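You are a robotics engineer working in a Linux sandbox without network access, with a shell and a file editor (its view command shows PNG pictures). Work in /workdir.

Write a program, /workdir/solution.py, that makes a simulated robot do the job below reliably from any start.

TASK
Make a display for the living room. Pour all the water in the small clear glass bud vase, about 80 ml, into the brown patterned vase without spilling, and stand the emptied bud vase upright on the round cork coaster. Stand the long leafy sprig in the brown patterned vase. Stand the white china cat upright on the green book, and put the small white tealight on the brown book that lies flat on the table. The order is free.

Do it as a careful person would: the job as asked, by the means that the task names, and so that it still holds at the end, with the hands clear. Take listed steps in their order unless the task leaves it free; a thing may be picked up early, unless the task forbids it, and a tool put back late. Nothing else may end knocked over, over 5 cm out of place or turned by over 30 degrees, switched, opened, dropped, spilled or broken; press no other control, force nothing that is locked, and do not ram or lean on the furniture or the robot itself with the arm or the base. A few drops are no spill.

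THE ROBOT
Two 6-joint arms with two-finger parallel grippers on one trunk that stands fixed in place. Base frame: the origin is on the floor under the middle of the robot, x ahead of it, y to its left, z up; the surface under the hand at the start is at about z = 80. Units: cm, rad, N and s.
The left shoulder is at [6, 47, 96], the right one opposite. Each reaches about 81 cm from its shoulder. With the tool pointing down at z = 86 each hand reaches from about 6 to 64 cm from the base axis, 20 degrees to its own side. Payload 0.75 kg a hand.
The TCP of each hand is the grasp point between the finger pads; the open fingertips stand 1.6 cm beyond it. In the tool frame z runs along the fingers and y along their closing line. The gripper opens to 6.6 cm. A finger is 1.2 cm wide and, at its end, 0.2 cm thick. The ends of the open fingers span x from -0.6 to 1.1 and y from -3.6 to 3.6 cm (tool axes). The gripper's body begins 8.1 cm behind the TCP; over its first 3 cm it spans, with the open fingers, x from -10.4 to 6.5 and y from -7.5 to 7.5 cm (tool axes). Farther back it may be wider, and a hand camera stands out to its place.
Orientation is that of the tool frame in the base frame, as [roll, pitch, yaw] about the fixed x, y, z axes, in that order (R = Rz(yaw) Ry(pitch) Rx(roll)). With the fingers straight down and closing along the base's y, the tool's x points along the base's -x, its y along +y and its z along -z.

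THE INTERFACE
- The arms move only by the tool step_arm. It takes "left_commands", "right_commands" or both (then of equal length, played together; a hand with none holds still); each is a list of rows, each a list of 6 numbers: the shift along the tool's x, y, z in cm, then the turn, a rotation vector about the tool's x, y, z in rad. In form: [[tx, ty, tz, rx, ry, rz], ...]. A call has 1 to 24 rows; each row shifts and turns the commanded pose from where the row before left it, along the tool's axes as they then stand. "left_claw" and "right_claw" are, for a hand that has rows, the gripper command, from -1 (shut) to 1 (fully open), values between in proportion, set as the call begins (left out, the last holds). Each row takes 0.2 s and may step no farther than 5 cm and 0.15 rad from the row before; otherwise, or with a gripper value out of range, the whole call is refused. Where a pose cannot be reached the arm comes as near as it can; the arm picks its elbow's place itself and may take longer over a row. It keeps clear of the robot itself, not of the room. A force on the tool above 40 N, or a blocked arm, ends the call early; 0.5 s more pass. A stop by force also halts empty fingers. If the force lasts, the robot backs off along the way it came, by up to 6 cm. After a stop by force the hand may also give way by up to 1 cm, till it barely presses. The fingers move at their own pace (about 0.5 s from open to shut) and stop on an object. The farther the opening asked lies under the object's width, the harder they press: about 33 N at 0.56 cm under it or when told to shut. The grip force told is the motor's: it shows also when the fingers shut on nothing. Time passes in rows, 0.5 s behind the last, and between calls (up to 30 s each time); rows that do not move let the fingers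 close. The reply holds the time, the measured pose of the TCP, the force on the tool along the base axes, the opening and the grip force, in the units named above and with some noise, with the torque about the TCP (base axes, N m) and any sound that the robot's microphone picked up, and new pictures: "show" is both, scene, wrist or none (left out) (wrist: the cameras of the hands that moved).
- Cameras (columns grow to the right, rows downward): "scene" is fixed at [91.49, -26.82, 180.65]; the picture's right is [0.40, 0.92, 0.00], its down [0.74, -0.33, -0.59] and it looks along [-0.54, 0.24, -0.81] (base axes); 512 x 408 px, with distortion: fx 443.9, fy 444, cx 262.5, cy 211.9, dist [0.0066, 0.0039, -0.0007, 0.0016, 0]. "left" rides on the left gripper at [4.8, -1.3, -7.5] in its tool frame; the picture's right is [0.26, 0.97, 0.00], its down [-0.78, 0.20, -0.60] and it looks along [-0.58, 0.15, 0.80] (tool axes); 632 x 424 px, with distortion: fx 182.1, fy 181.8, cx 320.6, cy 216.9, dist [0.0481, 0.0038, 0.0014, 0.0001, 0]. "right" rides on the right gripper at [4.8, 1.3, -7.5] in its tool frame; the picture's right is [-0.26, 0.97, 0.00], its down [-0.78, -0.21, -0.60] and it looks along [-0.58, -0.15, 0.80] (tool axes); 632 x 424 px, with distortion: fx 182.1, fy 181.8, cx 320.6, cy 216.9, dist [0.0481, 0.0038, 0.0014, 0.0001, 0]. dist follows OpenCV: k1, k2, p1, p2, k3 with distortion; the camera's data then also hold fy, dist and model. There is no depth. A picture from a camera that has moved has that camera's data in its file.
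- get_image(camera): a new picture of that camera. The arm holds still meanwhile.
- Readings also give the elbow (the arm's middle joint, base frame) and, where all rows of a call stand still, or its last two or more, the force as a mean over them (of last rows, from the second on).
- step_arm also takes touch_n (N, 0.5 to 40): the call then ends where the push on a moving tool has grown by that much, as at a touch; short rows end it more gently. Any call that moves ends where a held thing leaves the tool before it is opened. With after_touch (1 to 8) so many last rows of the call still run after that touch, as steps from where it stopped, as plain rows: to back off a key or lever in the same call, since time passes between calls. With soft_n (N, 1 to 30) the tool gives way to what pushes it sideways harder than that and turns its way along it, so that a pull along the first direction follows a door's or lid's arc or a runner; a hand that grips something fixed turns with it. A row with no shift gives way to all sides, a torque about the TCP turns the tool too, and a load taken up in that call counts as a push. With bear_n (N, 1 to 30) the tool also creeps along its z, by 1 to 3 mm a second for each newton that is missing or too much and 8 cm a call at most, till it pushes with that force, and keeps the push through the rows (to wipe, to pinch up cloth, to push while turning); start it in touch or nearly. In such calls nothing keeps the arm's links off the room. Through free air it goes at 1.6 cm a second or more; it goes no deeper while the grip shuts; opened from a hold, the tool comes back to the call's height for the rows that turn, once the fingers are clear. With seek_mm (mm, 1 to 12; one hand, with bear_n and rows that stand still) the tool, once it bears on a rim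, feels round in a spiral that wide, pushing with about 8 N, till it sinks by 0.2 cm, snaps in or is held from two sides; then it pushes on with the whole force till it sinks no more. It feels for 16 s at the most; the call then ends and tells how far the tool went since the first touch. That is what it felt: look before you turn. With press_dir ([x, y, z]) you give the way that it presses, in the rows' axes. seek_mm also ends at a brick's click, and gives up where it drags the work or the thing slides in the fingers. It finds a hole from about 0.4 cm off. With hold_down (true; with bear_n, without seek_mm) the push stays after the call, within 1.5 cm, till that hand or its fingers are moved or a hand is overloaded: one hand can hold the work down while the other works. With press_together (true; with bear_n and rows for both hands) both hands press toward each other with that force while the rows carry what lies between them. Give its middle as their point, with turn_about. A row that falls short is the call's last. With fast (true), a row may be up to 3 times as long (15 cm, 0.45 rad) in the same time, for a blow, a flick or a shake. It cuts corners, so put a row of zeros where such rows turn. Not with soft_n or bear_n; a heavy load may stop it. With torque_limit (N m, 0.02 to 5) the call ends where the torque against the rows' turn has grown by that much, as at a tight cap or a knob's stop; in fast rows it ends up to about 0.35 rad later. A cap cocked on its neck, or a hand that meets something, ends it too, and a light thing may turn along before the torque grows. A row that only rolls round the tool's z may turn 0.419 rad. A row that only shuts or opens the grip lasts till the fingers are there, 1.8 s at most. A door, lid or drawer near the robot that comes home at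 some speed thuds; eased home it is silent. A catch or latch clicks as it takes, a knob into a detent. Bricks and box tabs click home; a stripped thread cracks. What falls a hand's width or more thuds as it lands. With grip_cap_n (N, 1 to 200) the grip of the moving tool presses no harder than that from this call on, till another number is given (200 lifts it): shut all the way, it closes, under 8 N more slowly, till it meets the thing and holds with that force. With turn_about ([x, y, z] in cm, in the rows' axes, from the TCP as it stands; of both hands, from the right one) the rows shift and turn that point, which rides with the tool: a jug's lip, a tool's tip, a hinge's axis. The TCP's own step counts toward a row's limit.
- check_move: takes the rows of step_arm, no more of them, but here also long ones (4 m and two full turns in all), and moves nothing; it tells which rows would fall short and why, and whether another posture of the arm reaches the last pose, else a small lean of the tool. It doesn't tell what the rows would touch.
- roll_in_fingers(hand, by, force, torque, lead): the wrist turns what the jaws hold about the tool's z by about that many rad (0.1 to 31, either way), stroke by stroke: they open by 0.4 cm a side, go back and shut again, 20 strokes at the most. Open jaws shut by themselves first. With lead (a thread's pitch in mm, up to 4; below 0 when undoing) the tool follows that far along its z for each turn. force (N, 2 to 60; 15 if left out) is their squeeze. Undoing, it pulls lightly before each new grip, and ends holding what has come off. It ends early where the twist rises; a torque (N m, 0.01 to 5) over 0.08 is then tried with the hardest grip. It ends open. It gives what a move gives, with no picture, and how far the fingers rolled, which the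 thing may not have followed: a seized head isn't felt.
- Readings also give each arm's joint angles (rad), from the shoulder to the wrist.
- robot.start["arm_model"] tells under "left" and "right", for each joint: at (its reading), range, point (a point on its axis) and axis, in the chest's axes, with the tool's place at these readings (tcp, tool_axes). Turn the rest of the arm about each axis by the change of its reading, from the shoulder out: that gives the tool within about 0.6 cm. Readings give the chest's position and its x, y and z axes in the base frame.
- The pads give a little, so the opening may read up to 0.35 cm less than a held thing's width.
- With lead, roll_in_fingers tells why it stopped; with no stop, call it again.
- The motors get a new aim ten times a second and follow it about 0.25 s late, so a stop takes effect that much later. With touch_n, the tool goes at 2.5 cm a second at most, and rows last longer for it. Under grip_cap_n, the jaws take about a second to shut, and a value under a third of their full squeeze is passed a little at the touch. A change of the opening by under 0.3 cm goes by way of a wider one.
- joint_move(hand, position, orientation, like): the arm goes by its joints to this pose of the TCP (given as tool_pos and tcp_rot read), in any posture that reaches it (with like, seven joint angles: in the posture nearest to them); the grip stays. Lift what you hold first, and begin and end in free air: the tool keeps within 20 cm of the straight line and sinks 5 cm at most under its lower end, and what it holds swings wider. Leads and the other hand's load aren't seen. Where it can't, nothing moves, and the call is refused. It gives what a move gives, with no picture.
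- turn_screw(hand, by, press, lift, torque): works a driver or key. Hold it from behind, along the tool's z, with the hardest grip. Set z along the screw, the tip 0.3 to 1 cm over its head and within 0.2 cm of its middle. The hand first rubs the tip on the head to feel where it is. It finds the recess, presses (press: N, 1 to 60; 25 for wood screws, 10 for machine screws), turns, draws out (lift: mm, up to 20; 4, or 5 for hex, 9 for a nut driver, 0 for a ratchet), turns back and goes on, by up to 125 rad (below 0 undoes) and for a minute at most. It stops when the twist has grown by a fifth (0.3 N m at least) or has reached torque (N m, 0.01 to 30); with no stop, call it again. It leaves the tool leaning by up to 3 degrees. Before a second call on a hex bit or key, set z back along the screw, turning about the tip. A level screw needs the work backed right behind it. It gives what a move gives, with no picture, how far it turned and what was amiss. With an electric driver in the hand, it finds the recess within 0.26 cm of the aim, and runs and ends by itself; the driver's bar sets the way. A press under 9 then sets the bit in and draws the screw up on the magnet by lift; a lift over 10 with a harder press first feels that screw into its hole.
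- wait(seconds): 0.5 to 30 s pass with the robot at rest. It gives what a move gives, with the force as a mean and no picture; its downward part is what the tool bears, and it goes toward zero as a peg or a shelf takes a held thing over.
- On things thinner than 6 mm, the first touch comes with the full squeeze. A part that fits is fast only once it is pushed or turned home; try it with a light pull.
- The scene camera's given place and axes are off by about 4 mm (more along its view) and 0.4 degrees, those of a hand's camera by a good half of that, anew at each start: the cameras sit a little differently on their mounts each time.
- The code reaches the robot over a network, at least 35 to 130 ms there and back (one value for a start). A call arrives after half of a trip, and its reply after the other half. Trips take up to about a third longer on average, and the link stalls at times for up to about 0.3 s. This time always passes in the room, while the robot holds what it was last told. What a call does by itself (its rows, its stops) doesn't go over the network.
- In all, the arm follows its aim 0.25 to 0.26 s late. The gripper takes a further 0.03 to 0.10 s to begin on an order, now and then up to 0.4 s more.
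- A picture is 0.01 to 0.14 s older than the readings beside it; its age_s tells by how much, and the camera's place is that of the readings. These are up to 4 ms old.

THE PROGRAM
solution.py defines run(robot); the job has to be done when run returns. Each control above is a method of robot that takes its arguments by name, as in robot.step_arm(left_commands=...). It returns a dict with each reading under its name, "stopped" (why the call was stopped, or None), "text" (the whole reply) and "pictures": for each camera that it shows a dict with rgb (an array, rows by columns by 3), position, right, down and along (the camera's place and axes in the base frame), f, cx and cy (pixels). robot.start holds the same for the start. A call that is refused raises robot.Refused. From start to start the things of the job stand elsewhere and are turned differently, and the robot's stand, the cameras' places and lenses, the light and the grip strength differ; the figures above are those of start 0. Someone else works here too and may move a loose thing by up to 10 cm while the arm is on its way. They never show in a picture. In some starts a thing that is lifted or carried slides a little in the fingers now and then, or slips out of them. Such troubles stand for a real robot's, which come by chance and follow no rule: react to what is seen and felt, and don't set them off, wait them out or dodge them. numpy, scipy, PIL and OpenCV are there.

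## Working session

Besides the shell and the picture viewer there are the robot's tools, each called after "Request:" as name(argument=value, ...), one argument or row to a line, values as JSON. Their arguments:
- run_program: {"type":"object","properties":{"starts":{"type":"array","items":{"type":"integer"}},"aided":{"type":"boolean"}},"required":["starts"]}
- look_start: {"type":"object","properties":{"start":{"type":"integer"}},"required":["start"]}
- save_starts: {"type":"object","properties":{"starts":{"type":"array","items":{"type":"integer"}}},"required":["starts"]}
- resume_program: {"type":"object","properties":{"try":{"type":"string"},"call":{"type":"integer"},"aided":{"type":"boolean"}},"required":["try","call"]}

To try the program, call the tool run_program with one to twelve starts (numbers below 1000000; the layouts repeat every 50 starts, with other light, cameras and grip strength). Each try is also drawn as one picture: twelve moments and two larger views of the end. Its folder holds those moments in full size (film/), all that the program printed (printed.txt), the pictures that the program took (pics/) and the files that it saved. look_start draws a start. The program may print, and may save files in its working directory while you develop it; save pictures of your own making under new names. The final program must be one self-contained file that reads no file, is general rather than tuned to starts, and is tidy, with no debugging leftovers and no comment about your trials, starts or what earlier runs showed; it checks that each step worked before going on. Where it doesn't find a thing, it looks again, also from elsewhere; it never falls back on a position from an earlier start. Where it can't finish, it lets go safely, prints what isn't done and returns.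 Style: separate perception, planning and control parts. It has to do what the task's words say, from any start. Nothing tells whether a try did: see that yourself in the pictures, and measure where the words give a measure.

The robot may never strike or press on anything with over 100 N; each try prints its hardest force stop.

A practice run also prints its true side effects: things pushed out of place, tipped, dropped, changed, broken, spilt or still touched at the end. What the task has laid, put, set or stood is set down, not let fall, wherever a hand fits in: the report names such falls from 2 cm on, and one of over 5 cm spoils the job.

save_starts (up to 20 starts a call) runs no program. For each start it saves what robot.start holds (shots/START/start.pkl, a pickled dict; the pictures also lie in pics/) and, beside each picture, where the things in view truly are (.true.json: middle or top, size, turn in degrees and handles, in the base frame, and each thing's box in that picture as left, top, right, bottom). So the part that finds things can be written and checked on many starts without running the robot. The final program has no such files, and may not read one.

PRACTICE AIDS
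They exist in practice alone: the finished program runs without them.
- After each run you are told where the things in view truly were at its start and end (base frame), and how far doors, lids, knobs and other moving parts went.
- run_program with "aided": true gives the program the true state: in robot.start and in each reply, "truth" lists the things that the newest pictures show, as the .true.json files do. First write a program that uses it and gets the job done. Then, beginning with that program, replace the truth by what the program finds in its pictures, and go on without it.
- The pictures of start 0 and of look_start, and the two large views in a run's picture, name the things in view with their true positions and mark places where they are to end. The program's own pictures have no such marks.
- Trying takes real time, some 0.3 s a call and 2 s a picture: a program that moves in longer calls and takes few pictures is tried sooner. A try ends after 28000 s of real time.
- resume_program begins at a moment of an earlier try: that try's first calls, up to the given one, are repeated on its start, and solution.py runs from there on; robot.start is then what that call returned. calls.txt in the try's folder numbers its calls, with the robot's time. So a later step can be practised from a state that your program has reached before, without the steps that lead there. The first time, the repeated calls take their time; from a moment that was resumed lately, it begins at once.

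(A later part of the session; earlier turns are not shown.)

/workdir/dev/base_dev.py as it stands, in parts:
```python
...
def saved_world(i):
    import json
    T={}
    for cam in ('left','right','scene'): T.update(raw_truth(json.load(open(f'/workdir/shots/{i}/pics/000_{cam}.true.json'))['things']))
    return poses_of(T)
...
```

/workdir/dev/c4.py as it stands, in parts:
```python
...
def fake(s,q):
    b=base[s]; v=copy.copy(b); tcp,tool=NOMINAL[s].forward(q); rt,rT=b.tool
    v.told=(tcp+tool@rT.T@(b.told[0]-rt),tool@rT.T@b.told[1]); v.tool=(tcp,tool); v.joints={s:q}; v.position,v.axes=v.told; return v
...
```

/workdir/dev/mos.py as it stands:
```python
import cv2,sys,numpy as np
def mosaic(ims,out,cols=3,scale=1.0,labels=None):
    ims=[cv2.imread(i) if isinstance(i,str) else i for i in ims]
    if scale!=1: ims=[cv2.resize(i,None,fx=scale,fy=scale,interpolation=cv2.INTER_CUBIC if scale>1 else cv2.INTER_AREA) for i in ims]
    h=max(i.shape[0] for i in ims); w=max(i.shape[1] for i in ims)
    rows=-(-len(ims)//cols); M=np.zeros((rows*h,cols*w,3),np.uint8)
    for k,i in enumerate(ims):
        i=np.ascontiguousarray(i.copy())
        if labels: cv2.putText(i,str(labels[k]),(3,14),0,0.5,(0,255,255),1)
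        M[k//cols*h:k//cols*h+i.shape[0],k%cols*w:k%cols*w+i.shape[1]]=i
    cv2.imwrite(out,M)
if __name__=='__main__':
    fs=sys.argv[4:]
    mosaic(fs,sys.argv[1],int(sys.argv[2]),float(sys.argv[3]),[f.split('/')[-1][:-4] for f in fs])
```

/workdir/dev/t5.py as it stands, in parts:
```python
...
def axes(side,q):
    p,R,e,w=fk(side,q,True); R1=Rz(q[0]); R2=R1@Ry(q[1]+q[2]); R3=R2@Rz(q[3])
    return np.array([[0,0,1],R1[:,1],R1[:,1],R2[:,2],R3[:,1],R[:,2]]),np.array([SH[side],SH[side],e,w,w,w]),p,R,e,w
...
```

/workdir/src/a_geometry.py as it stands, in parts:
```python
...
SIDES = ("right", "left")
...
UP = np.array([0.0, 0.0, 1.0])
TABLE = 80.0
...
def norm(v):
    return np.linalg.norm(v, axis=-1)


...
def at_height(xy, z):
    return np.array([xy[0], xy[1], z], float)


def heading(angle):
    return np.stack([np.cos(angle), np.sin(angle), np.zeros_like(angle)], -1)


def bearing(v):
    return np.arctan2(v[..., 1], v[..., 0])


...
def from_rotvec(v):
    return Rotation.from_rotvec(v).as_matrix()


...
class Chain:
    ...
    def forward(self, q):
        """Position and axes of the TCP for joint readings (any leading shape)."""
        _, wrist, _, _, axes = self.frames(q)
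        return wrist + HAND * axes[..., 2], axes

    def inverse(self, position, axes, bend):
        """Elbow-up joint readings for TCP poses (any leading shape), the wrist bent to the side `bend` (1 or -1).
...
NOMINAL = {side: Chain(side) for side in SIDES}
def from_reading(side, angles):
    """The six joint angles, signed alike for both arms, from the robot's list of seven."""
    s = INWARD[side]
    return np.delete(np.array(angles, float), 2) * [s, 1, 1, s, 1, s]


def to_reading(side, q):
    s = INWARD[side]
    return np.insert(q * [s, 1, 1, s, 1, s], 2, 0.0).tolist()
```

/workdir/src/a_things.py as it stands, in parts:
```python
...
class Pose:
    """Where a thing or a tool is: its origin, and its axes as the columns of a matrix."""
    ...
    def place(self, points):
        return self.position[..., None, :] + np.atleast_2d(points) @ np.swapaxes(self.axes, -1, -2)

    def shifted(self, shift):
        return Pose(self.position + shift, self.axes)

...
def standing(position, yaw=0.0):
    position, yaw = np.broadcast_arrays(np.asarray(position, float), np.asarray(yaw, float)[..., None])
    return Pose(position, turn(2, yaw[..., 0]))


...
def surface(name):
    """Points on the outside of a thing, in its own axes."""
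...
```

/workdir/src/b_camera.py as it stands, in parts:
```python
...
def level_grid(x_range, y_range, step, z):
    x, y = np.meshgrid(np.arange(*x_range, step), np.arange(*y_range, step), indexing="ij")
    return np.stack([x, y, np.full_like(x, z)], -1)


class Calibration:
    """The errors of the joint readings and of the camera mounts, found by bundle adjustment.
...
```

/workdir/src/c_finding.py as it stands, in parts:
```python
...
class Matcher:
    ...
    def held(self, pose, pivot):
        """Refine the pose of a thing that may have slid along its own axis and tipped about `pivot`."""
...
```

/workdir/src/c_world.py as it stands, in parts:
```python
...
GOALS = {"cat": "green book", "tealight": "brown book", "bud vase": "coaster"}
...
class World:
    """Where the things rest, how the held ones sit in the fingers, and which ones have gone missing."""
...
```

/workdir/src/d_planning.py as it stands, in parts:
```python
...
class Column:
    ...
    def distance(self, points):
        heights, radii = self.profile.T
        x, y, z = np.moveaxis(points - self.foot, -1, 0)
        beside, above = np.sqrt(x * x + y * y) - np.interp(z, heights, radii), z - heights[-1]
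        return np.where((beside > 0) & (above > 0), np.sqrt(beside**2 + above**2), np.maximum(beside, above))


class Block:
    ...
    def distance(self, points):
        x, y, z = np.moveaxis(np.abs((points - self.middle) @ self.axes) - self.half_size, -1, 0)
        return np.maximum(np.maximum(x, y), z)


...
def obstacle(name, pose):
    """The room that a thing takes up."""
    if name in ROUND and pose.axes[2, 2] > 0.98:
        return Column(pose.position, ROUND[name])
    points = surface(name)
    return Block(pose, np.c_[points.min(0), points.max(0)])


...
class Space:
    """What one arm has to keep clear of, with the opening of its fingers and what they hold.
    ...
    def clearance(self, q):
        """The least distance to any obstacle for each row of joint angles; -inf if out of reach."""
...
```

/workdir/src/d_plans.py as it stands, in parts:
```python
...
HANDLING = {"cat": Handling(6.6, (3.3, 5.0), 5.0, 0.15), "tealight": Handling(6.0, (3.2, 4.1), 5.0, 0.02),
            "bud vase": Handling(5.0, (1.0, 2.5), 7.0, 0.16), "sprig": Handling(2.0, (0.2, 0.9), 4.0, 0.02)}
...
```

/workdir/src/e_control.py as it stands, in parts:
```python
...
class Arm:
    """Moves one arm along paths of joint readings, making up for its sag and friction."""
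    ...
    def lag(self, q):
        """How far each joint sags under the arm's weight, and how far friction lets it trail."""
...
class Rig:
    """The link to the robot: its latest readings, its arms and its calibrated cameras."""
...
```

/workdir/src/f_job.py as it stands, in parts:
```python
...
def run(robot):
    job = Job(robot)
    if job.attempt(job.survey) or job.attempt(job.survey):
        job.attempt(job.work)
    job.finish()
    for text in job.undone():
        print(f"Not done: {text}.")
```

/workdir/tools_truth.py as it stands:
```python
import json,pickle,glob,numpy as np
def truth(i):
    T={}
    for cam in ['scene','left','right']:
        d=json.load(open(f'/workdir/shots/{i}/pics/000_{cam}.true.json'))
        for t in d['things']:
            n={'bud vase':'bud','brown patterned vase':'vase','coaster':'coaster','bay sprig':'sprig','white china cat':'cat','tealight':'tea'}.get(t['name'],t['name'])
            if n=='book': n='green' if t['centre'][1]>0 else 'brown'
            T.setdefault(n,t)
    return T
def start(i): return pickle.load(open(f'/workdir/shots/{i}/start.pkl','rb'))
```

```bash
cd /workdir && cat src/e_control.py 
```

```text
# =====================================================================================
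# Control: the arms
# =====================================================================================

class Interrupted(Trouble):
    """The robot ended a move early: it met something, or lost what it held."""


class Arm:
    """Moves one arm along paths of joint readings, making up for its sag and friction."""

    LEVERS = np.array([50, 50, 40, 15, 20, 5])

    def __init__(self, rig, side):
        self.rig, self.side = rig, side
        self.nominal = NOMINAL[side]
        self.aim = self.wanted = None
        self.direction, self.trim = np.zeros(6), np.zeros(6)
        self.payload = 0.0

    @property
    def chain(self):
        return self.rig.calibration.chains[self.side]

    @property
    def joints(self):
        return from_reading(self.side, self.rig.readings[self.side + "_joint angles"])

    @property
    def pose(self):
        return Pose(*self.chain.forward(self.joints))

    @property
    def opening(self):
        return self.rig.readings[self.side + "_opening"]

    def lag(self, q):
        """How far each joint sags under the arm's weight, and how far friction lets it trail."""
        elbow, wrist, _, _, tool = self.nominal.frames(q)
        ahead = heading(q[0])
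        masses = ((0.45 * elbow + 0.55 * wrist, 0.32), (0.15 * elbow + 0.85 * wrist, 0.41),
                  (wrist + tool @ [-1.3, 0, 9.6], 0.82), (wrist + HAND * tool[:, 2], self.payload))
        on_elbow = sum(0.0981 * mass * (centre - elbow) @ ahead for centre, mass in masses)
        on_shoulder = on_elbow + 0.0981 * (1.95 + self.payload) * (elbow - self.nominal.shoulder) @ ahead
        sag = [0, 0.19 * on_shoulder, 0.1 * on_elbow, 0, 0, 0]
        friction = [0.15, 0.5 + 0.09 * abs(on_shoulder), 0.45, 0.18, 0.25, 0.17]
        return np.radians(sag), np.radians(friction)

    def lean(self, step):
        """Note which way each joint has to be pushed against its friction."""
        self.direction = np.clip(self.direction + step / 0.001, -1, 1)
        if self.wanted[2] < STRETCHED and self.direction[1] * self.direction[2] < 0:
            self.direction[1 if 2 * abs(step[1]) < abs(step[2]) else 2] = 0

    def aim_for(self, q):
        """The joint command that should bring the arm from its last wanted angles to `q`."""
        self.lean(q - self.wanted)
        self.wanted = q
        sag, friction = self.lag(q)
        return q - sag + self.direction * friction + self.trim

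    def anchor(self):
        """Make the robot's commanded pose a known one again, about where the arm stands."""
        self.wanted, self.direction, self.trim = self.joints, np.zeros(6), np.zeros(6)
        aim = self.aim_for(self.wanted)
        position, axes = self.nominal.forward(aim)
        self.rig.call("joint_move", hand=self.side, position=position.tolist(), like=to_reading(self.side, aim),
                      orientation=Rotation.from_matrix(axes).as_euler("xyz").tolist())
        self.aim = aim

    def send(self, aims, **options):
        rows = []
        for aim in aims:
            (start, start_axes), (end, end_axes) = self.nominal.forward(self.aim), self.nominal.forward(aim)
            pieces = 1 + int(max(norm(end - start) / 4.8, norm(to_rotvec(start_axes.T @ end_axes)) / 0.145))
            for q in np.linspace(self.aim, aim, pieces + 1)[1:]:
                end, end_axes = self.nominal.forward(q)
                rows.append(np.r_[start_axes.T @ (end - start), to_rotvec(start_axes.T @ end_axes)].tolist())
                start, start_axes = end, end_axes
            self.aim = aim
        for first in range(0, len(rows), 24):
            reply = self.rig.call("step_arm", **{self.side + "_commands": rows[first:first + 24]}, **options)
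            if reply["stopped"] or "out of reach" in reply["text"]:
                self.aim = None
                raise Interrupted(f"the {self.side} arm was stopped: {reply['stopped'] or 'out of reach'}")
        if np.abs(self.joints - self.aim).max() > 0.25:
            self.aim = None
            raise Interrupted(f"the {self.side} arm has strayed from its path")

    def follow(self, path, speed=16.0):
        """Go along a joint path, starting and stopping each call gently; `speed` is in cm a second."""
        if self.aim is None:
            self.anchor()
        path = np.concatenate([[self.wanted], path[1:]])
        gone = np.r_[0, np.cumsum(travel(self.nominal, path[:-1], path[1:]) + 1e-9)]
        rows = gone[-1] / (0.2 * speed)
        calls = 1 + int(rows / 21)
        count = int(rows / calls) + 3
        pace = np.minimum(np.minimum(np.arange(count), np.arange(count)[::-1]) + 0.6, 3)
        for call in range(calls):
            marks = (call + np.cumsum(pace) / pace.sum()) / calls * gone[-1]
            steps = np.stack([np.interp(marks, gone, column) for column in path.T], 1)
            self.send([self.aim_for(q) for q in steps])

    def slide(self, goal, speed=6.0):
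        """Move the TCP along a straight line to a pose."""
        if self.aim is None:
            self.anchor()
        path = tool_line(self.chain, self.wanted, goal)
        if path is None:
            raise Trouble(f"the {self.side} arm cannot follow a straight line")
        self.follow(path, speed)

    def retrace(self, path, speed):
        """Go back to the start of a path from wherever the arm is on it."""
        nearest = travel(self.nominal, path, self.joints).argmin()
        self.follow(np.concatenate([[self.joints], path[nearest::-1]]), speed)

    def settle(self, tolerance=0.15, tries=2):
        """Work off what is left of the error at the end of a path."""
        for _ in range(tries):
            error = self.wanted - self.joints
            off = np.abs(error * self.LEVERS) > tolerance
            if not off.any():
                break
            self.lean(off * error)
            self.trim = np.clip(self.trim + 0.6 * off * error, -0.015, 0.015)
            self.send([self.aim_for(self.wanted)])

    def grip(self, opening, rows=4, **options):
        if self.aim is None:
            self.anchor()
        claw = float(np.clip(2 * opening / FULL_OPENING - 1, -1, 1))
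        self.send([self.aim] * rows, **{self.side + "_claw": claw}, **options)


class Rig:
    """The link to the robot: its latest readings, its arms and its calibrated cameras."""

    def __init__(self, robot):
        self.robot = robot
        self.readings = dict(robot.start)
        self.calibration = Calibration()
        self.arms = {side: Arm(self, side) for side in SIDES}

    @property
    def joints(self):
        return {side: arm.joints for side, arm in self.arms.items()}

    def call(self, name, **arguments):
        try:
            reply = getattr(self.robot, name)(**arguments)
        except self.robot.Refused as refusal:
            raise Trouble(f"the robot refused {name}: {refusal}") from refusal
        self.readings.update(reply)
        return reply

    def look(self, source):
        picture = self.call("get_image", camera=source)["pictures"][source]
        return self.calibration.correct(View(source, picture, self.readings))
```

```bash
cd /workdir && cat src/f_job.py 
```

```text
# =====================================================================================
# Control: the job
# =====================================================================================

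# Poses of the right hand, mirrored for the left: x, distance from the middle, z, pitch, roll and yaw.
PARK = (22, 36, 120, 55, 0, 10)
SURVEY = [(50, 19, 108, 85, -100, 30), (26, 44, 114, 30, -110, 60), (25, 38, 107, 55, -20, -10),
          (48, 48, 112, 40, 120, 60), (32, 0, 118, 30, 140, 60), (43, -4, 109, 25, 120, 40),
          (29, 12, 112, 20, 140, -60), (27, -1, 113, 45, 30, -70)]
SECOND_SURVEY = [(44, 30, 110, 75, 90, 20), (36, 12, 112, 60, -60, 0), (30, 24, 110, 40, 0, 30), (42, 5, 114, 55, 70, 10)]
CAMERAS = ("scene",) + SIDES
ROUNDS = 5


class Job:
    """Carries out the steps of the display, checking each and trying again where one fails."""

    def __init__(self, robot):
        self.rig = Rig(robot)
        self.arms = self.rig.arms
        self.world = World(self.rig.calibration)
        self.planner = Planner(self.arms, self.world)
        self.poured = False

    # ---- moving and looking ----

    def go(self, side, goal):
        """Move through free air to some joint angles."""
        arm, load = self.arms[side], self.world.loads.get(side)
        if travel(arm.chain, arm.joints, goal) < 0.8 and load is None:
            return
        path = self.planner.transit(side, goal)
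        if path is None:
            raise Trouble(f"there is no clear way for the {side} arm")
        arm.follow(path, 22 if load is None else 10)
        self.check_grip(side)

    def check_grip(self, side):
        load = self.world.loads.get(side)
        if load is not None and not self.holds(side, load.name):
            raise Trouble(f"the {load.name} has slipped out of the fingers")

    def holds(self, side, name):
        low, high = HANDLING[name].widths
        return low < self.arms[side].opening < high

    def park(self):
        """Draw every empty hand back."""
        for side in SIDES:
            if side not in self.world.loads:
                self.open_hand(side, FULL_OPENING)
                self.go(side, self.planner.posture(side, *PARK))

    def open_hand(self, side, opening):
        if abs(self.arms[side].opening - opening) > 0.3:
            self.arms[side].grip(opening)

    def watch(self, side, target, distance=38.0, pitch=0.8, yaw=0.0):
        """Aim an empty hand's camera at a target; tell whether that could be done."""
        plan = None if side in self.world.loads else self.planner.viewpoint(side, target, distance, pitch, yaw)
        if plan is None or self.planner.transit(side, plan.start) is None:
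            return False
        self.go(side, plan.start)
        return True

    def look(self):
        return [self.rig.look(camera) for camera in CAMERAS]

    def observe(self, *focus):
        """Take new pictures; tell by how far any thing is off from where it was believed to be."""
        shift = self.world.observe(self.look(), focus)
        return np.inf if self.world.missing.intersection(focus) else shift

    def survey(self):
        """Photograph the table from many sides, calibrate arms and cameras on that, and find the things."""
        self.park()
        views = self.look()
        for poses in (SURVEY, SECOND_SURVEY):
            for side in SIDES:
                for pose in poses:
                    try:
                        self.go(side, self.planner.posture(side, *pose))
                    except Interrupted:
                        continue
                    views.append(self.rig.look(side))
                self.park()
            if self.rig.calibration.fit(views):
                self.world.learn(views)
                return
        raise Trouble("the pictures of the table do not agree with each other")

    def find(self, name):
        """Make sure that a resting thing's place is known, looking from more and more places if it is missing."""
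        world = self.world
        if name not in world.missing or world.holder(name):
            return
        targets = [(np.array([45.0, y, TABLE]), np.inf) for y in (0.0, -25.0, 25.0)]
        if name in world.things:
            if world.search(name, self.look(), 13.0):
                return
            targets.insert(0, (world.things[name].place(surface(name)).mean(0), 16.0))
        for side in SIDES:
            if side not in world.loads:
                self.back_off(side)
        views = []
        for target, reach in targets:
            for side in SIDES:
                for yaw in (-0.5, 0.5):
                    if self.watch(side, target, 30.0, 1.0, yaw):
                        views.append(self.rig.look(side))
                self.park()
            if world.search(name, views + self.look(), reach):
                return
        raise Trouble(f"the {name} is nowhere to be seen")

    def back_off(self, side):
        """Take a low hand straight back and up, as far as it has room."""
        arm = self.arms[side]
        if arm.pose.position[2] > TABLE + 25:
            return
        space = self.planner.space(side, arm.opening, self.world.loads.get(side), ("table",))
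        goals = [arm.pose.backed(back).shifted(up * UP) for back, up in ((5, 7), (0, 7), (6, 2), (3, 3), (0, 3))]
        paths = [tool_line(arm.chain, arm.joints, goal) for goal in goals]
        paths = [path for path in paths if path is not None]
        if paths:
            arm.follow(max(paths, key=lambda path: np.minimum(space.clearance(path[2::3]), 1.5).mean()), 8)

    # ---- picking up and setting down ----

    def take(self, name, use):
        """Get a thing into a hand that can `use` it, with the other hand's help if need be; tell which hand."""
        if self.world.holder(name):
            return self.world.holder(name)
        self.find(name)
        if self.planner.grasp(name, use, GRASPS[name]) is not None:
            return self.pick(name, use, GRASPS[name])
        if name == "sprig":
            helper = self.pick(name, self.planner.offer, stem_end_grasps)
            self.park()
            self.line_up(helper, self.planner.offer, [name], np.inf)
            return self.pick(name, use, offered_stem_grasps, (OTHER[helper],))
        helper = self.pick(name, self.planner.to_middle, GRASPS[name])
        self.set_down(helper, self.planner.to_middle)
        self.park()
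        return self.pick(name, use, GRASPS[name])

    def pick(self, name, use, grasps, sides=SIDES):
        """Grasp and lift a thing, following it if it moves and trying again if the fingers miss it."""
        world, misses = self.world, 0
        for attempt in range(6):
            self.find(name)
            plan = self.planner.grasp(name, use, grasps, sides)
            if plan is None:
                raise Trouble(f"no grasp on the {name} is within reach")
            if attempt == 0 and name in world.things:
                sides = (plan.side,)
                self.watch(OTHER[plan.side], (world.things[name] * plan.choice.pose.inverse()).position)
            arm, opening = self.arms[plan.side], HANDLING[name].opening + (2.0 if world.holder(name) else 0.0)
            self.open_hand(arm.side, opening)
            self.go(arm.side, plan.start)
            if self.observe(name) > 1.2:
                continue
            if self.reach_for(arm, plan.choice, 0.4 * (1 + misses) * (name == "sprig" and name in world.things)):
                self.lift(arm, plan.choice)
                return arm.side
            misses += 1
            self.open_hand(arm.side, opening)
            arm.slide(withdrawn(name, arm.pose, HANDLING[name].standoff))
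            self.observe(name)
        raise Trouble(f"the {name} could not be grasped")

    def reach_for(self, arm, load, press):
        """Put the fingers round a thing and, if it is still there, shut them; tell whether they hold it."""
        def tool():
            return self.world.pose_of(load.name, self.rig.joints) * load.pose.inverse()

        arm.slide(withdrawn(load.name, tool(), 1.3))
        arm.settle()
        if self.observe(load.name) > 1.0:
            return False
        arm.slide(tool().shifted(-press * UP), 3)
        arm.grip(0, rows=6)
        return self.holds(arm.side, load.name)

    def lift(self, arm, load):
        """Take a grasped thing off what it rests on, or out of the other hand."""
        world, name = self.world, load.name
        helper = world.holder(name)
        pose = arm.pose.inverse() * world.pose_of(name, self.rig.joints)
        centred = replace(pose, position=pose.position + (load.pose.position - pose.position) * [0, 1, 0])
        origin = world.things.pop(name) if helper is None else world.loads[helper].origin
        world.loads[arm.side] = Load(name, load.pose if name == "sprig" else centred, origin)
        arm.payload = HANDLING[name].mass
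        if helper is None:
            arm.slide(arm.pose.shifted(LIFT * UP), 4)
        else:
            self.let_go(helper)
            self.park()
        self.check_grip(arm.side)

    def line_up(self, side, use, focus, tolerance):
        """Carry the load to where its `use` starts, again and again until new pictures show no change."""
        for _ in range(6):
            for name in focus:
                self.find(name)
            plan = use(side, self.world.loads[side], bend_of(self.arms[side].joints))
            if plan is None:
                raise Trouble(f"the {side} hand cannot go on with the {self.world.loads[side].name} as it holds it")
            self.go(side, plan.start)
            if self.observe(*focus) <= tolerance:
                return plan
        raise Trouble(f"the pictures of the {' and the '.join(focus)} do not settle")

    def set_down(self, side, use, *support):
        arm, load = self.arms[side], self.world.loads[side]
        rest = self.line_up(side, use, [load.name, *support], 1.5).choice
        tool = rest * load.pose.inverse()
        arm.slide(tool.shifted(0.8 * UP), 4)
        arm.settle()
        arm.slide(tool.shifted(-0.3 * UP), 2)
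        self.check_grip(side)
        self.world.things[load.name] = rest
        self.let_go(side)
        self.observe(load.name)

    def let_go(self, side):
        """Open the fingers gently and draw them away."""
        arm, name = self.arms[side], self.world.loads.pop(side).name
        arm.payload = 0.0
        arm.grip(arm.opening + 0.6)
        arm.grip(max(HANDLING[name].opening, 3.0))
        path = tool_line(arm.chain, arm.wanted, withdrawn(name, arm.pose, 6.0).shifted(0.5 * UP))
        if path is None:
            self.back_off(side)
        else:
            arm.follow(path, 6)

    # ---- the steps ----

    def move(self, name):
        """Put a thing on the book or coaster where it belongs."""
        self.find(GOALS[name])
        self.set_down(self.take(name, self.planner.to_goal), self.planner.to_goal, GOALS[name])

    def pour(self):
        """Empty the bud vase into the vase; it stays in the hand."""
        self.find("vase")
        side, focus = self.take("bud vase", self.planner.pour_and_place), ("bud vase", "vase")
        arm, drained = self.arms[side], 0
        for _ in range(4):
            self.watch(OTHER[side], self.world.top_of("vase"), 32.0, 0.55)
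            drained += self.tip(arm, self.line_up(side, self.planner.pour, focus, 1.0).choice)
            views = self.look()
            self.world.observe(views, focus)
            self.poured = drained > (self.world.water_line(views) > WATER_LINE)
            if self.poured:
                return
        raise Trouble("the bud vase could not be lined up with the vase")

    def tip(self, arm, choice):
        """Tip the bud vase short of spilling, correct the aim, pour and right it; tell whether it was poured."""
        def joints():
            return self.planner.pour_joints(arm.side, self.world.loads[arm.side], bend_of(arm.joints), choice)[0]

        path = joints()
        if path is None:
            return False
        aiming, brink = np.searchsorted(POUR_TILTS, np.radians([61, 73]))
        try:
            arm.follow(path[:aiming + 1], 10)
            for _ in range(3):
                arm.settle()
                shift, corrected = self.observe("bud vase", "vase"), joints()
                if shift > 3.0 or corrected is None:
                    return False
                path = corrected
                if shift < 0.8:
                    break
                arm.follow(path[aiming - 1:aiming + 1], 4)
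            arm.follow(path[aiming:brink + 1], 4)
            arm.settle()
            arm.follow(path[brink:], 2.5)
            self.rig.call("wait", seconds=5)
            self.check_grip(arm.side)
            return True
        finally:
            arm.retrace(path, 8)

    def plant(self):
        """Stand the sprig in the vase."""
        world = self.world
        self.find("vase")
        side = self.take("sprig", self.planner.insertion)
        arm, load, entered = self.arms[side], world.loads[side], INSERT_STEPS // 3
        for attempt in range(3):
            self.watch(OTHER[side], world.top_of("vase") + 3 * UP, 32.0, 0.55, 0.4 * attempt)
            choice = self.line_up(side, self.planner.insertion, ("sprig", "vase"), 0.7).choice
            path = tool_path(arm.chain, insert_path(world.top_of("vase"), load.pose, *choice), bend_of(arm.joints))
            if path is None:
                continue
            arm.follow(path[:6], 4)
            arm.settle()
            arm.follow(path[5:entered + 1], 4)
            if self.observe("sprig") < 1.8:
                arm.follow(path[entered:], 5)
                self.check_grip(side)
                world.planted = True
                self.let_go(side)
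                world.things["sprig"] = load.origin
                self.check_sprig()
                return
            arm.retrace(path, 5)
        raise Trouble("the sprig's stem does not go into the vase")

    def check_sprig(self):
        world = self.world
        world.planted = world.leaves_over_vase(self.look()) > LEAVES_SEEN
        if world.planted:
            world.things.pop("sprig", None)
        else:
            world.missing.add("sprig")

    # ---- the whole ----

    def recover(self):
        """After a trouble: put back what is still held, draw the hands away and find what was lost."""
        world = self.world
        for side, load in list(world.loads.items()):
            if self.holds(side, load.name):
                self.back_off(side)
                self.set_down(side, self.planner.to_origin)
            else:
                world.drop(side, self.rig.joints)
                self.arms[side].payload = 0.0
                self.open_hand(side, HANDLING[load.name].opening)
        for side in SIDES:
            self.back_off(side)
        self.park()
        self.observe()
        for name in HANDLING:
            if name in world.things:
                self.find(name)

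    def attempt(self, action, *arguments):
        """Run an action; tell whether it came through without trouble."""
        try:
            action(*arguments)
            return True
        except Trouble as trouble:
            print(f"Trouble: {trouble}.")
            return False

    def undone(self):
        """The steps that are not done, by their description."""
        world = self.world
        steps = {"stand the cat on the green book": (world.at_goal("cat"), self.move, "cat"),
                 "put the tealight on the brown book": (world.at_goal("tealight"), self.move, "tealight"),
                 "pour the water into the vase": (self.poured, self.pour),
                 "stand the emptied bud vase on the coaster": (self.poured and world.at_goal("bud vase"), self.move, "bud vase"),
                 "stand the sprig in the vase": (world.planted, self.plant)}
        return {text: step for text, (done, *step) in steps.items() if not done}

    def work(self):
        for rounds_left in range(ROUNDS)[::-1]:
            for text in self.undone():
                step = self.undone().get(text)
                waits = not self.poured and (step == [self.move, "bud vase"] or (step == [self.plant] and rounds_left > 0))
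                if step and not waits and not (self.attempt(*step) and self.attempt(self.park)):
                    self.attempt(self.recover) or self.attempt(self.recover)
            self.observe()
            if self.world.planted:
                self.check_sprig()
            if not self.undone():
                return

    def finish(self):
        """Leave with empty hands: whatever is still held is lowered onto the table first."""
        for side, load in list(self.world.loads.items()):
            arm = self.arms[side]
            lowest = (arm.pose * load.pose).place(surface(load.name))[:, 2].min()
            self.attempt(arm.slide, arm.pose.shifted((TABLE - lowest) * UP), 3)
            self.attempt(self.let_go, side)
        self.attempt(self.park)


def run(robot):
    job = Job(robot)
    if job.attempt(job.survey) or job.attempt(job.survey):
        job.attempt(job.work)
    job.finish()
    for text in job.undone():
        print(f"Not done: {text}.")
```

```bash
cd /workdir && cat dev/fake.py dev/base_dev.py dev/lib.py dev/data.py dev/show.py
```

```text
# kinematic stand-in for the robot, to catch programming errors before a try
import sys; sys.path.insert(0,'/workdir/dev'); sys.path.insert(0,'/workdir')
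import solution as S, numpy as np, json, os
from tools_truth import start
class Fake:
    class Refused(Exception): pass
    def __init__(s,i):
        s.start=start(i); s.start['truth']=[t for c in ('left','right','scene') for t in json.load(open(f'/workdir/shots/{i}/pics/000_{c}.true.json'))['things']]
        s.r=dict(s.start); s.r.pop('truth'); s.q={k:S.from_reading(k,s.r[k+'_joint angles']) for k in S.SIDES}; s.n=0; s.p=0
    def out(s):
        s.n+=1
        for k in S.SIDES: s.r[k+'_joint angles']=S.to_reading(k,s.q[k]+S.Arm(None,k).lag(s.q[k])[0])
        s.r['stopped']=None; return dict(s.r)
    def joint_move(s,hand,position,orientation,like): s.q[hand]=S.from_reading(hand,like); return s.out()
    def wait(s,seconds): return s.out()
    def get_image(s,camera): s.p+=1; return {'pictures':s.start['pictures']}
    def step_arm(s,**k):
        for side in S.SIDES:
            for row in k.get(side+'_commands',[]):
                p,A=S.NOMINAL[side].forward(s.q[side]); S.JOINT_LOW-=0.11; S.JOINT_HIGH+=0.11; q=S.NOMINAL[side].inverse(p+A@row[:3],A@S.from_rotvec(row[3:]),s.q[side]); S.JOINT_LOW+=0.11; S.JOINT_HIGH-=0.11
                if not np.isfinite(q).all(): print('!!! unreachable row',s.q[side]); continue
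                s.q[side]=q; s.r['t']+=0.2
            if side+'_claw' in k: s.r[side+'_opening']=max(1.0,3.3*(k[side+'_claw']+1))
        return s.out()
if __name__=='__main__':
    os.chdir('/tmp'); S.Calibration.fit=lambda s,v:True
    for i in sys.argv[1:]:
        f=Fake(int(i)); S.run(f); print('calls',f.n,'pics',f.p)


import pickle,time
np.set_printoptions(precision=2,suppress=True,linewidth=200)
cv2.setNumThreads(1)
NAMES={'bud vase':'bud vase','brown patterned vase':'vase','coaster':'coaster','bay sprig':'sprig','white china cat':'cat','tealight':'tealight'}
def raw_truth(items):
    T={}
    for t in items:
        n=NAMES.get(t['name'],t['name'])
        if n=='book': n='green book' if t['centre'][1]>0 else 'brown book'
        T[n]=t
    return T
def poses_of(T):
    W={}
    for n,t in T.items():
        if not (n=='sprig' or n in BOOKS or n in ROUND or n=='cat'): continue
        c=np.array(t['centre'],float); yaw=np.radians(t.get('yaw',0))
        if n=='sprig':
            R=turn(2,yaw)@turn(0,np.pi/2); W[n]=Pose(at_height(c,80.35)-18*R[:,2]-0.1*R[:,0],R)
        elif n in BOOKS or n in ROUND or n=='cat': W[n]=standing(at_height(c,t['foot_top_z'][0]),yaw)
    return W
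def saved_world(i):
    import json
    T={}
    for cam in ('left','right','scene'): T.update(raw_truth(json.load(open(f'/workdir/shots/{i}/pics/000_{cam}.true.json'))['things']))
    return poses_of(T)
def obstacles_of(W,skip=()):
    O={'table':block((20,130),(-100,100),(0,80)),'stand':block((-20,20),(-60,60),(0,83.5)),'far':block((78,130),(-100,100),(0,108))}
    for s in SIDES: O[s]=Column(at_height(NOMINAL[s].shoulder,80),[(0,9),(12,8),(20,6)])
    for n,p in W.items():
        if n not in skip: O[n]=obstacle(n,p)
    return O
def pack(v): return dict(v.__dict__)
def unpack(d):
    v=View.__new__(View); v.__dict__.update(d); return v
import sys,glob,os
sys.path.insert(0,'/workdir/dev'); sys.path.insert(0,'/workdir')
for _f in sorted(glob.glob('/workdir/src/*.py'))+['/workdir/dev/base_dev.py']:
    exec(compile(open(_f).read(),_f,'exec'))
from mos import mosaic
from tools_truth import start as saved_start
from lib import *
RUNS10=[0,1,2,3,4,6,7,8,11,13,15,16]
def load(run):
    log,values,calls=pickle.load(open(f'/workdir/runs/{run}/log.pkl','rb'))
    cal=Calibration(); cal.values=values
    out=[]
    for tag,d,T in log:
        v=unpack(d); cal.correct(v); out.append((tag,v,T))
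    return out,cal,calls
def gamma(im,g=0.75): return (255*(im/255.)**g).astype(np.uint8)
def prepared(run,want=lambda t,v:t=='survey'):
    L,cal,calls=load(run)
    sv=[v for t,v,T in L if t=='survey'] or [v for t,v,T in L]
    woods={s:wood_colour([v for v in sv if v.source==s]) for s in ('scene',)+SIDES}
    L=[(t,prepare(v,woods[v.source]),T) for t,v,T in L if want(t,v)]
    return L,cal,calls
ORDER=['vase','green book','brown book','cat','tealight','coaster','sprig','bud vase']
def yaw_of(n,p): return np.degrees(bearing(p.axes[:,2 if n=='sprig' else 0]))
def gauge(found,W):
    ns=['vase','tealight','coaster','bud vase','green book','sprig']
    A=np.array([W[n].position[:2] for n in ns]); B=np.array([found[n].position[:2] for n in ns])
    a,b=A-A.mean(0),B-B.mean(0); th=np.arctan2((a[:,0]*b[:,1]-a[:,1]*b[:,0]).sum(),(a*b).sum()); R=turn(2,th)
    return Pose(np.r_[B.mean(0),0]-R@np.r_[A.mean(0),0],R)
import sys,pickle
sys.path.insert(0,'/workdir/dev')
from lib import *
run=sys.argv[1]; pats=sys.argv[2].split(','); src=sys.argv[3].split(',') if len(sys.argv)>3 else None
log=pickle.load(open(f'/workdir/runs/{run}/log.pkl','rb'))[0]
ims=[]
for e in log:
    tag,d=e[0],e[1]
    if any(p in tag for p in pats) and (src is None or d['source'] in src):
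        im=d['rgb'].copy(); im=(255*(im/255.)**0.75).astype(np.uint8); cv2.putText(im,tag,(5,20),0,0.6,(255,255,0),2); ims.append(im)
print(len(ims))
mosaic([i[...,::-1] for i in ims[:12]],'/workdir/view/a.png',int(sys.argv[4]) if len(sys.argv)>4 else 3)
```

```bash
cd /workdir && ls runs | tail -20; ls runs/010_start0 | head; head -c 1500 runs/010_start0/calls.txt; ls runs/010_start0/pics | head -5; cat runs/010_start0/pics/$(ls runs/010_start0/pics | grep json | sed -n 5p); ls shots/0 shots/0/pics
```

```text
006_start3
006_start9
007_start3
007_start9
008_start3
008_start9
009_start5
009_start9
010_start0
010_start1
010_start11
010_start13
010_start15
010_start16
010_start2
010_start3
010_start4
010_start6
010_start7
010_start8
calls.txt
film
film.png
log.pkl
log.pkl.seen
pics
printed.txt
solution.py
1 0.8 s joint_move
2 5.2 s step_arm
3 6.1 s joint_move
4 9.9 s step_arm
5 10.0 s get_image
6 15.4 s step_arm
7 16.7 s step_arm
8 16.8 s get_image
9 22.3 s step_arm
10 27.7 s step_arm
11 29.3 s step_arm
12 29.4 s get_image
13 34.9 s step_arm
14 37.5 s step_arm
15 37.6 s get_image
16 42.0 s step_arm
17 42.1 s get_image
18 46.4 s step_arm
19 46.5 s get_image
20 48.4 s step_arm
21 48.5 s get_image
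22 54.0 s step_arm
23 57.3 s step_arm
24 57.4 s get_image
25 62.8 s step_arm
26 66.0 s step_arm
27 66.1 s get_image
28 71.0 s step_arm
29 76.4 s step_arm
30 77.6 s step_arm
31 77.7 s get_image
32 83.2 s step_arm
33 88.6 s step_arm
34 89.8 s step_arm
35 89.9 s get_image
36 95.6 s step_arm
37 98.2 s step_arm
38 98.3 s get_image
39 102.7 s step_arm
40 102.8 s get_image
41 107.1 s step_arm
42 107.2 s get_image
43 109.0 s step_arm
44 109.1 s get_image
45 114.6 s step_arm
46 118.6 s step_arm
47 118.7 s get_image
48 124.2 s step_arm
49 127.4 s step_arm
50 127.5 s get_image
51 132.4 s step_arm
52 143.1 s step_arm
53 145.3 s step_arm
54 145.4 s get_image
55 145.6 s get_image
56 147.4 s step_arm
57 148.2 s step_arm
58 149.1 s step_arm
59 150.5 s step_arm
60 152.8 s step_arm
61 152.8 s get_image
62 155.1 s step_arm
63 155.2 s get_image
64 159.1 s step_arm
65 159.2 s get_image
66 159.3 s get_image
67 160.7 s step_arm
68 161.5 s step_arm
69 162.3 s step_arm
70 163.9 s step_arm
71 164.0 s get_image
72 165.7 s step_arm
73 167.3 s step_arm
74 169.5 s step_arm
75 169.6 s get_image
76 172.7 s step_arm
77000_left.json
000_left.png
000_right.json
000_right.png
000_scene.json
{"position": [53.91, -21.91, 115.42], "right": [-0.5329, -0.8422, -0.0818], "down": [-0.6972, 0.3822, 0.6065], "along": [-0.4795, 0.3802, -0.7909], "f": 182.1, "cx": 320.6, "cy": 216.9, "fy": 181.8, "dist": [0.0481, 0.0038, 0.0014, 0.0001, 0], "model": "radial", "age_s": 0.118}shots/0:
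pics
start.pkl

shots/0/pics:
000_left.json
000_left.png
000_left.true.json
000_right.json
000_right.png
000_right.true.json
000_scene.json
000_scene.png
000_scene.true.json
```

```bash
cd /workdir && cat > dev/fake.py <<'EOF'
# kinematic stand-in for the robot with mocked perception, to catch programming errors before a try
from lib import *
import lib, json, os, traceback
def free_inverse(ch,p,A,near):
    g=lib.__dict__; lo,hi,sw=g['JOINT_LOW'],g['JOINT_HIGH'],g['STRAIGHT_WRIST']
    g['JOINT_LOW'],g['JOINT_HIGH'],g['STRAIGHT_WRIST']=lo-0.11,hi+0.11,0
    qs=[ch.inverse(p,A,b) for b in (1.,-1.)]
    g['JOINT_LOW'],g['JOINT_HIGH'],g['STRAIGHT_WRIST']=lo,hi,sw
    return min(qs,key=lambda q:np.nan_to_num(np.abs(q-near).sum(),nan=np.inf))
WIDTH={'cat':3.85,'tealight':3.65,'bud vase':1.6,'sprig':0.44}
class Fake:
    class Refused(Exception): pass
    def __init__(s,i,seed=None):
        s.start=saved_start(i); s.r=dict(s.start); s.q={k:from_reading(k,s.r[k+'_joint angles']) for k in SIDES}
        s.q={k:q-Arm(None,k).lag(q)[0] for k,q in s.q.items()}
        s.n=s.p=0; s.W=saved_world(i); s.held={}; s.low=(9,''); s.rng=np.random.default_rng(seed); s.move=None if seed is None else s.rng.choice(list(HANDLING)+['vase','coaster'])
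        s.notes=[]
    def real(s,k): return s.q[k]+Arm(None,k).lag(s.q[k])[0]
    def tool(s,k): return Pose(*NOMINAL[k].forward(s.real(k)))
    def out(s,text=''):
        s.n+=1
        for k in SIDES: s.r[k+'_joint angles']=to_reading(k,s.real(k))
        s.r['stopped']=None; s.r['text']=text; return dict(s.r)
    def joint_move(s,hand,position,orientation,like): s.q[hand]=from_reading(hand,like); return s.out()
    def wait(s,seconds): s.r['t']+=seconds; return s.out()
    def get_image(s,camera): s.p+=1; return {'pictures':s.start['pictures']}
    def disturb(s,side):
        if s.move is None or any(n==s.move for n,_ in s.held.values()): return
        p=s.W[s.move]; mid=p.place(surface(s.move)).mean(0)
        if norm(s.tool(side).position-mid)<(22 if s.move=='vase' else 14):
            for _ in range(50):
                new=p.shifted(s.rng.uniform(5,10)*heading(np.array(s.rng.uniform(0,6.3)))); pts=new.place(surface(s.move))
                if pts[:,0].min()>27 and all(obstacle(n,o).distance(pts).min()>2 for n,o in s.W.items() if n!=s.move):
                    s.W[s.move]=new; s.notes.append(f'moved {s.move} {(new.position-p.position)[:2]}'); break
            s.move=None
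    def step_arm(s,**k):
        for side in SIDES:
            if side+'_claw' in k:
                o=3.3*(k[side+'_claw']+1); t=s.tool(side)
                if side in s.held and o>WIDTH[s.held[side][0]]+0.2: s.held.pop(side)
                if o<0.1:
                    for n,w in WIDTH.items():
                        pts=s.W[n].place(np.linspace(0,{'sprig':19,'bud vase':12,'cat':9,'tealight':1}[n],40)[:,None]*UP)
                        if norm(pts-t.place([0.37,0,0.8])).min()<1.5: o=w; s.held[side]=(n,t.inverse()*s.W[n])
                s.r[side+'_opening']=o
            for row in k.get(side+'_commands',[]):
                assert norm(np.array(row[:3]))<=5 and norm(np.array(row[3:]))<=0.15
                p,A=NOMINAL[side].forward(s.q[side]); q=free_inverse(NOMINAL[side],p+A@row[:3],A@from_rotvec(row[3:]),s.q[side])
                if not np.isfinite(q).all(): s.notes.append(f'!!! unreachable row {s.q[side]}'); return s.out('out of reach')
                if np.abs(q-s.q[side]).max()>0.5: s.notes.append(f'!!! jump {s.q[side]} {q}')
                s.q[side]=q; s.r['t']+=0.2
                if side in s.held: s.W[s.held[side][0]]=s.tool(side)*s.held[side][1]
                for n,o in s.W.items():
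                    if all(n!=h for h,_ in s.held.values()):
                        c=Space(NOMINAL[side],{n:obstacle(n,o)},6,(),(n,)).clearance(s.real(side))[0]
                        s.low=min(s.low,(round(float(c),2),n))
            if side+'_commands' in k: s.disturb(side)
        s.r['t']+=0.6
        return s.out()
def mock(f):
    Calibration.fit=lambda s,v:True
    Rig.look=lambda s,c:(setattr(f,'p',f.p+1),type('V',(),dict(joints=s.joints,source=c)))[1]
    def learn(s,views):
        s.things=dict(f.W); s.missing=set(); g=level_grid((32,66),(-40,20),2.0,TABLE).reshape(-1,3)
        s.bare=g[np.min([obstacle(n,p).distance(g+0.3*UP) for n,p in f.W.items()],0)>4]
    def search(s,name,views,reach=np.inf): s.things[name]=f.W[name]; s.missing.discard(name); return True
    def follow(s,name,views,measure):
        p=f.W[name]
        if name!='sprig': p=standing(at_height(p.position,s.things[name].position[2]),bearing(p.axes[:,0]))
        s.things[name]=p
    def follow_load(s,side,views): s.loads[side].pose=s.tool(side,views[-1].joints).inverse()*f.W[s.loads[side].name]
    World.learn,World.search,World.follow,World.follow_load=learn,search,follow,follow_load
    World.water_line=lambda s,v:0.0; World.leaves_over_vase=lambda s,v:1.0
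if __name__=='__main__':
    for a in sys.argv[1:]:
        i,_,seed=a.partition(':'); f=Fake(int(i),int(seed) if seed else None); mock(f); t=time.process_time()
        try: run(f)
        except Exception: traceback.print_exc()
        W=f.W; off=[round(float(norm((W[a_].position-W[b].position)[:2])),1) for a_,b in list(GOALS.items())+[('sprig','vase')]]
        print(a,'calls',f.n,'pics',f.p,'t',round(f.r['t']),'cpu',round(time.process_time()-t),'low',f.low,'off',off,f.notes[:4],flush=True)
EOF
export OMP_NUM_THREADS=1 OPENBLAS_NUM_THREADS=1; cd dev; timeout 500 python3 fake.py 0 1 2 2>&1 | tail -60
```

```text
Trouble: the tealight could not be grasped.
Trouble: the sprig could not be grasped.
Trouble: the tealight could not be grasped.
Trouble: the sprig could not be grasped.
Trouble: the tealight could not be grasped.
Trouble: the sprig could not be grasped.
Trouble: the tealight could not be grasped.
Trouble: the sprig could not be grasped.
Trouble: the tealight could not be grasped.
Trouble: the sprig could not be grasped.
Not done: put the tealight on the brown book.
Not done: stand the sprig in the vase.
0 calls 635 pics 637 t 1121 cpu 29 low (0.0, 'sprig') off [0.7, 52.1, 0.6, 24.9] []
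Trouble: the sprig could not be grasped.
Trouble: the sprig could not be grasped.
Trouble: the sprig could not be grasped.
Trouble: the sprig could not be grasped.
Trouble: the sprig could not be grasped.
Not done: stand the sprig in the vase.
1 calls 384 pics 364 t 738 cpu 19 low (0.0, 'sprig') off [0.7, 0.7, 0.3, 18.4] []
Trouble: the sprig could not be grasped.
Trouble: the sprig could not be grasped.
Trouble: the sprig could not be grasped.
Trouble: the sprig could not be grasped.
Trouble: the sprig could not be grasped.
Not done: stand the sprig in the vase.
2 calls 386 pics 364 t 750 cpu 22 low (1.57, 'vase') off [0.7, 0.7, 0.8, 23.8] []
```

```bash
cd /workdir && python3 - <<'EOF'
p='dev/fake.py'; s=open(p).read()
s=s.replace("""    def real(s,k): return s.q[k]+Arm(None,k).lag(s.q[k])[0]
""","""    def real(s,k):
        a=Arm(None,k); a.payload=HANDLING[s.held[k][0]].mass if k in s.held else 0
        sag,fr=a.lag(s.q[k]); s.act[k]=np.clip(s.act.get(k,s.q[k]+sag),s.q[k]+sag-fr,s.q[k]+sag+fr); return s.act[k]
""").replace("s.notes=[]\n","s.notes=[]; s.act={}\n").replace("s.q[side]=q; s.r['t']+=0.2","s.q[side]=q; s.r['t']+=0.2; s.real(side)")
open(p,'w').write(s)
EOF
export OMP_NUM_THREADS=1 OPENBLAS_NUM_THREADS=1; cd dev; timeout 500 python3 fake.py 0 1 2 2>&1 | tail -60
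```

```text
0 calls 113 pics 85 t 328 cpu 8 low (1.32, 'sprig') off [0.0, 0.0, 0.0, 0.0] []
1 calls 114 pics 85 t 326 cpu 7 low (1.82, 'sprig') off [0.0, 0.0, 0.0, 0.0] []
Trouble: there is no clear way for the right arm.
2 calls 125 pics 97 t 354 cpu 9 low (1.84, 'vase') off [0.0, 0.0, 0.0, 0.0] []
```

```bash
cd /workdir/dev; export OMP_NUM_THREADS=1 OPENBLAS_NUM_THREADS=1; (timeout 560 python3 fake.py $(seq 3 19) > /tmp/f1.txt 2>&1 &); timeout 560 python3 fake.py $(seq 20 37) > /tmp/f2.txt 2>&1; sleep 5; cat /tmp/f1.txt /tmp/f2.txt
```

```text
3 calls 115 pics 85 t 330 cpu 8 low (1.84, 'vase') off [0.0, 0.0, 0.0, 0.0] []
4 calls 110 pics 85 t 319 cpu 8 low (1.84, 'vase') off [0.0, 0.0, 0.0, 0.0] []
5 calls 111 pics 85 t 323 cpu 8 low (0.72, 'vase') off [0.0, 0.0, 0.0, 0.0] []
6 calls 111 pics 85 t 324 cpu 8 low (0.85, 'vase') off [0.0, 0.0, 0.0, 0.0] []
7 calls 126 pics 94 t 358 cpu 8 low (1.84, 'vase') off [0.0, 0.0, 0.0, 0.0] []
Trouble: the right arm was stopped: out of reach.
8 calls 143 pics 103 t 397 cpu 9 low (1.31, 'sprig') off [0.0, 0.0, 0.0, 0.0] ['!!! unreachable row [0.68 0.65 0.4  0.33 1.12 1.71]']
Trouble: the right arm was stopped: out of reach.
9 calls 133 pics 103 t 366 cpu 9 low (0.92, 'sprig') off [0.0, 0.0, 0.0, 0.0] ['!!! unreachable row [ 0.44  0.91  0.4   0.6   1.36 -1.63]']
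10 calls 129 pics 94 t 365 cpu 9 low (1.83, 'vase') off [0.0, 0.0, 0.0, 0.0] []
11 calls 114 pics 85 t 327 cpu 7 low (1.7, 'vase') off [0.0, 0.0, 0.0, 0.0] []
12 calls 114 pics 85 t 327 cpu 8 low (1.32, 'sprig') off [0.0, 0.0, 0.0, 0.0] []
13 calls 113 pics 85 t 326 cpu 8 low (1.82, 'sprig') off [0.0, 0.0, 0.0, 0.0] []
14 calls 114 pics 85 t 325 cpu 7 low (0.95, 'sprig') off [0.0, 0.0, 0.0, 0.0] []
15 calls 111 pics 85 t 319 cpu 8 low (1.84, 'vase') off [0.0, 0.0, 0.0, 0.0] []
16 calls 111 pics 85 t 322 cpu 7 low (1.77, 'vase') off [0.0, 0.0, 0.0, 0.0] []
17 calls 117 pics 85 t 341 cpu 9 low (1.84, 'vase') off [0.0, 0.0, 0.0, 0.0] []
18 calls 113 pics 85 t 323 cpu 8 low (1.84, 'vase') off [0.0, 0.0, 0.0, 0.0] []
19 calls 125 pics 94 t 351 cpu 9 low (1.84, 'vase') off [0.0, 0.0, 0.0, 0.0] []
20 calls 125 pics 94 t 356 cpu 9 low (1.84, 'vase') off [0.0, 0.0, 0.0, 0.0] []
21 calls 113 pics 85 t 325 cpu 8 low (1.84, 'vase') off [0.0, 0.0, 0.0, 0.0] []
22 calls 111 pics 85 t 320 cpu 8 low (1.53, 'vase') off [0.0, 0.0, 0.0, 0.0] []
23 calls 112 pics 85 t 329 cpu 7 low (1.84, 'vase') off [0.0, 0.0, 0.0, 0.0] []
24 calls 110 pics 85 t 312 cpu 7 low (0.33, 'sprig') off [0.0, 0.0, 0.0, 0.0] []
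25 calls 115 pics 85 t 329 cpu 8 low (0.59, 'vase') off [0.0, 0.0, 0.0, 0.0] []
26 calls 110 pics 85 t 316 cpu 7 low (1.8, 'vase') off [0.0, 0.0, 0.0, 0.0] []
27 calls 113 pics 85 t 324 cpu 8 low (1.84, 'vase') off [0.0, 0.0, 0.0, 0.0] []
28 calls 111 pics 85 t 316 cpu 10 low (1.67, 'sprig') off [0.0, 0.0, 0.0, 0.0] []
29 calls 111 pics 85 t 315 cpu 8 low (1.81, 'vase') off [0.0, 0.0, 0.0, 0.0] []
30 calls 116 pics 85 t 337 cpu 10 low (1.31, 'vase') off [0.0, 0.0, 0.0, 0.0] []
31 calls 117 pics 85 t 333 cpu 8 low (1.64, 'vase') off [0.0, 0.0, 0.0, 0.0] []
32 calls 113 pics 85 t 323 cpu 7 low (0.45, 'sprig') off [0.0, 0.0, 0.0, 0.0] []
33 calls 112 pics 85 t 324 cpu 8 low (1.72, 'vase') off [0.0, 0.0, 0.0, 0.0] []
34 calls 112 pics 85 t 324 cpu 8 low (0.71, 'vase') off [0.0, 0.0, 0.0, 0.0] []
35 calls 115 pics 85 t 328 cpu 8 low (1.84, 'vase') off [0.0, 0.0, 0.0, 0.0] []
36 calls 132 pics 94 t 376 cpu 10 low (1.84, 'vase') off [0.0, 0.0, 0.0, 0.0] []
37 calls 110 pics 85 t 319 cpu 8 low (1.84, 'vase') off [0.0, 0.0, 0.0, 0.0] []
```

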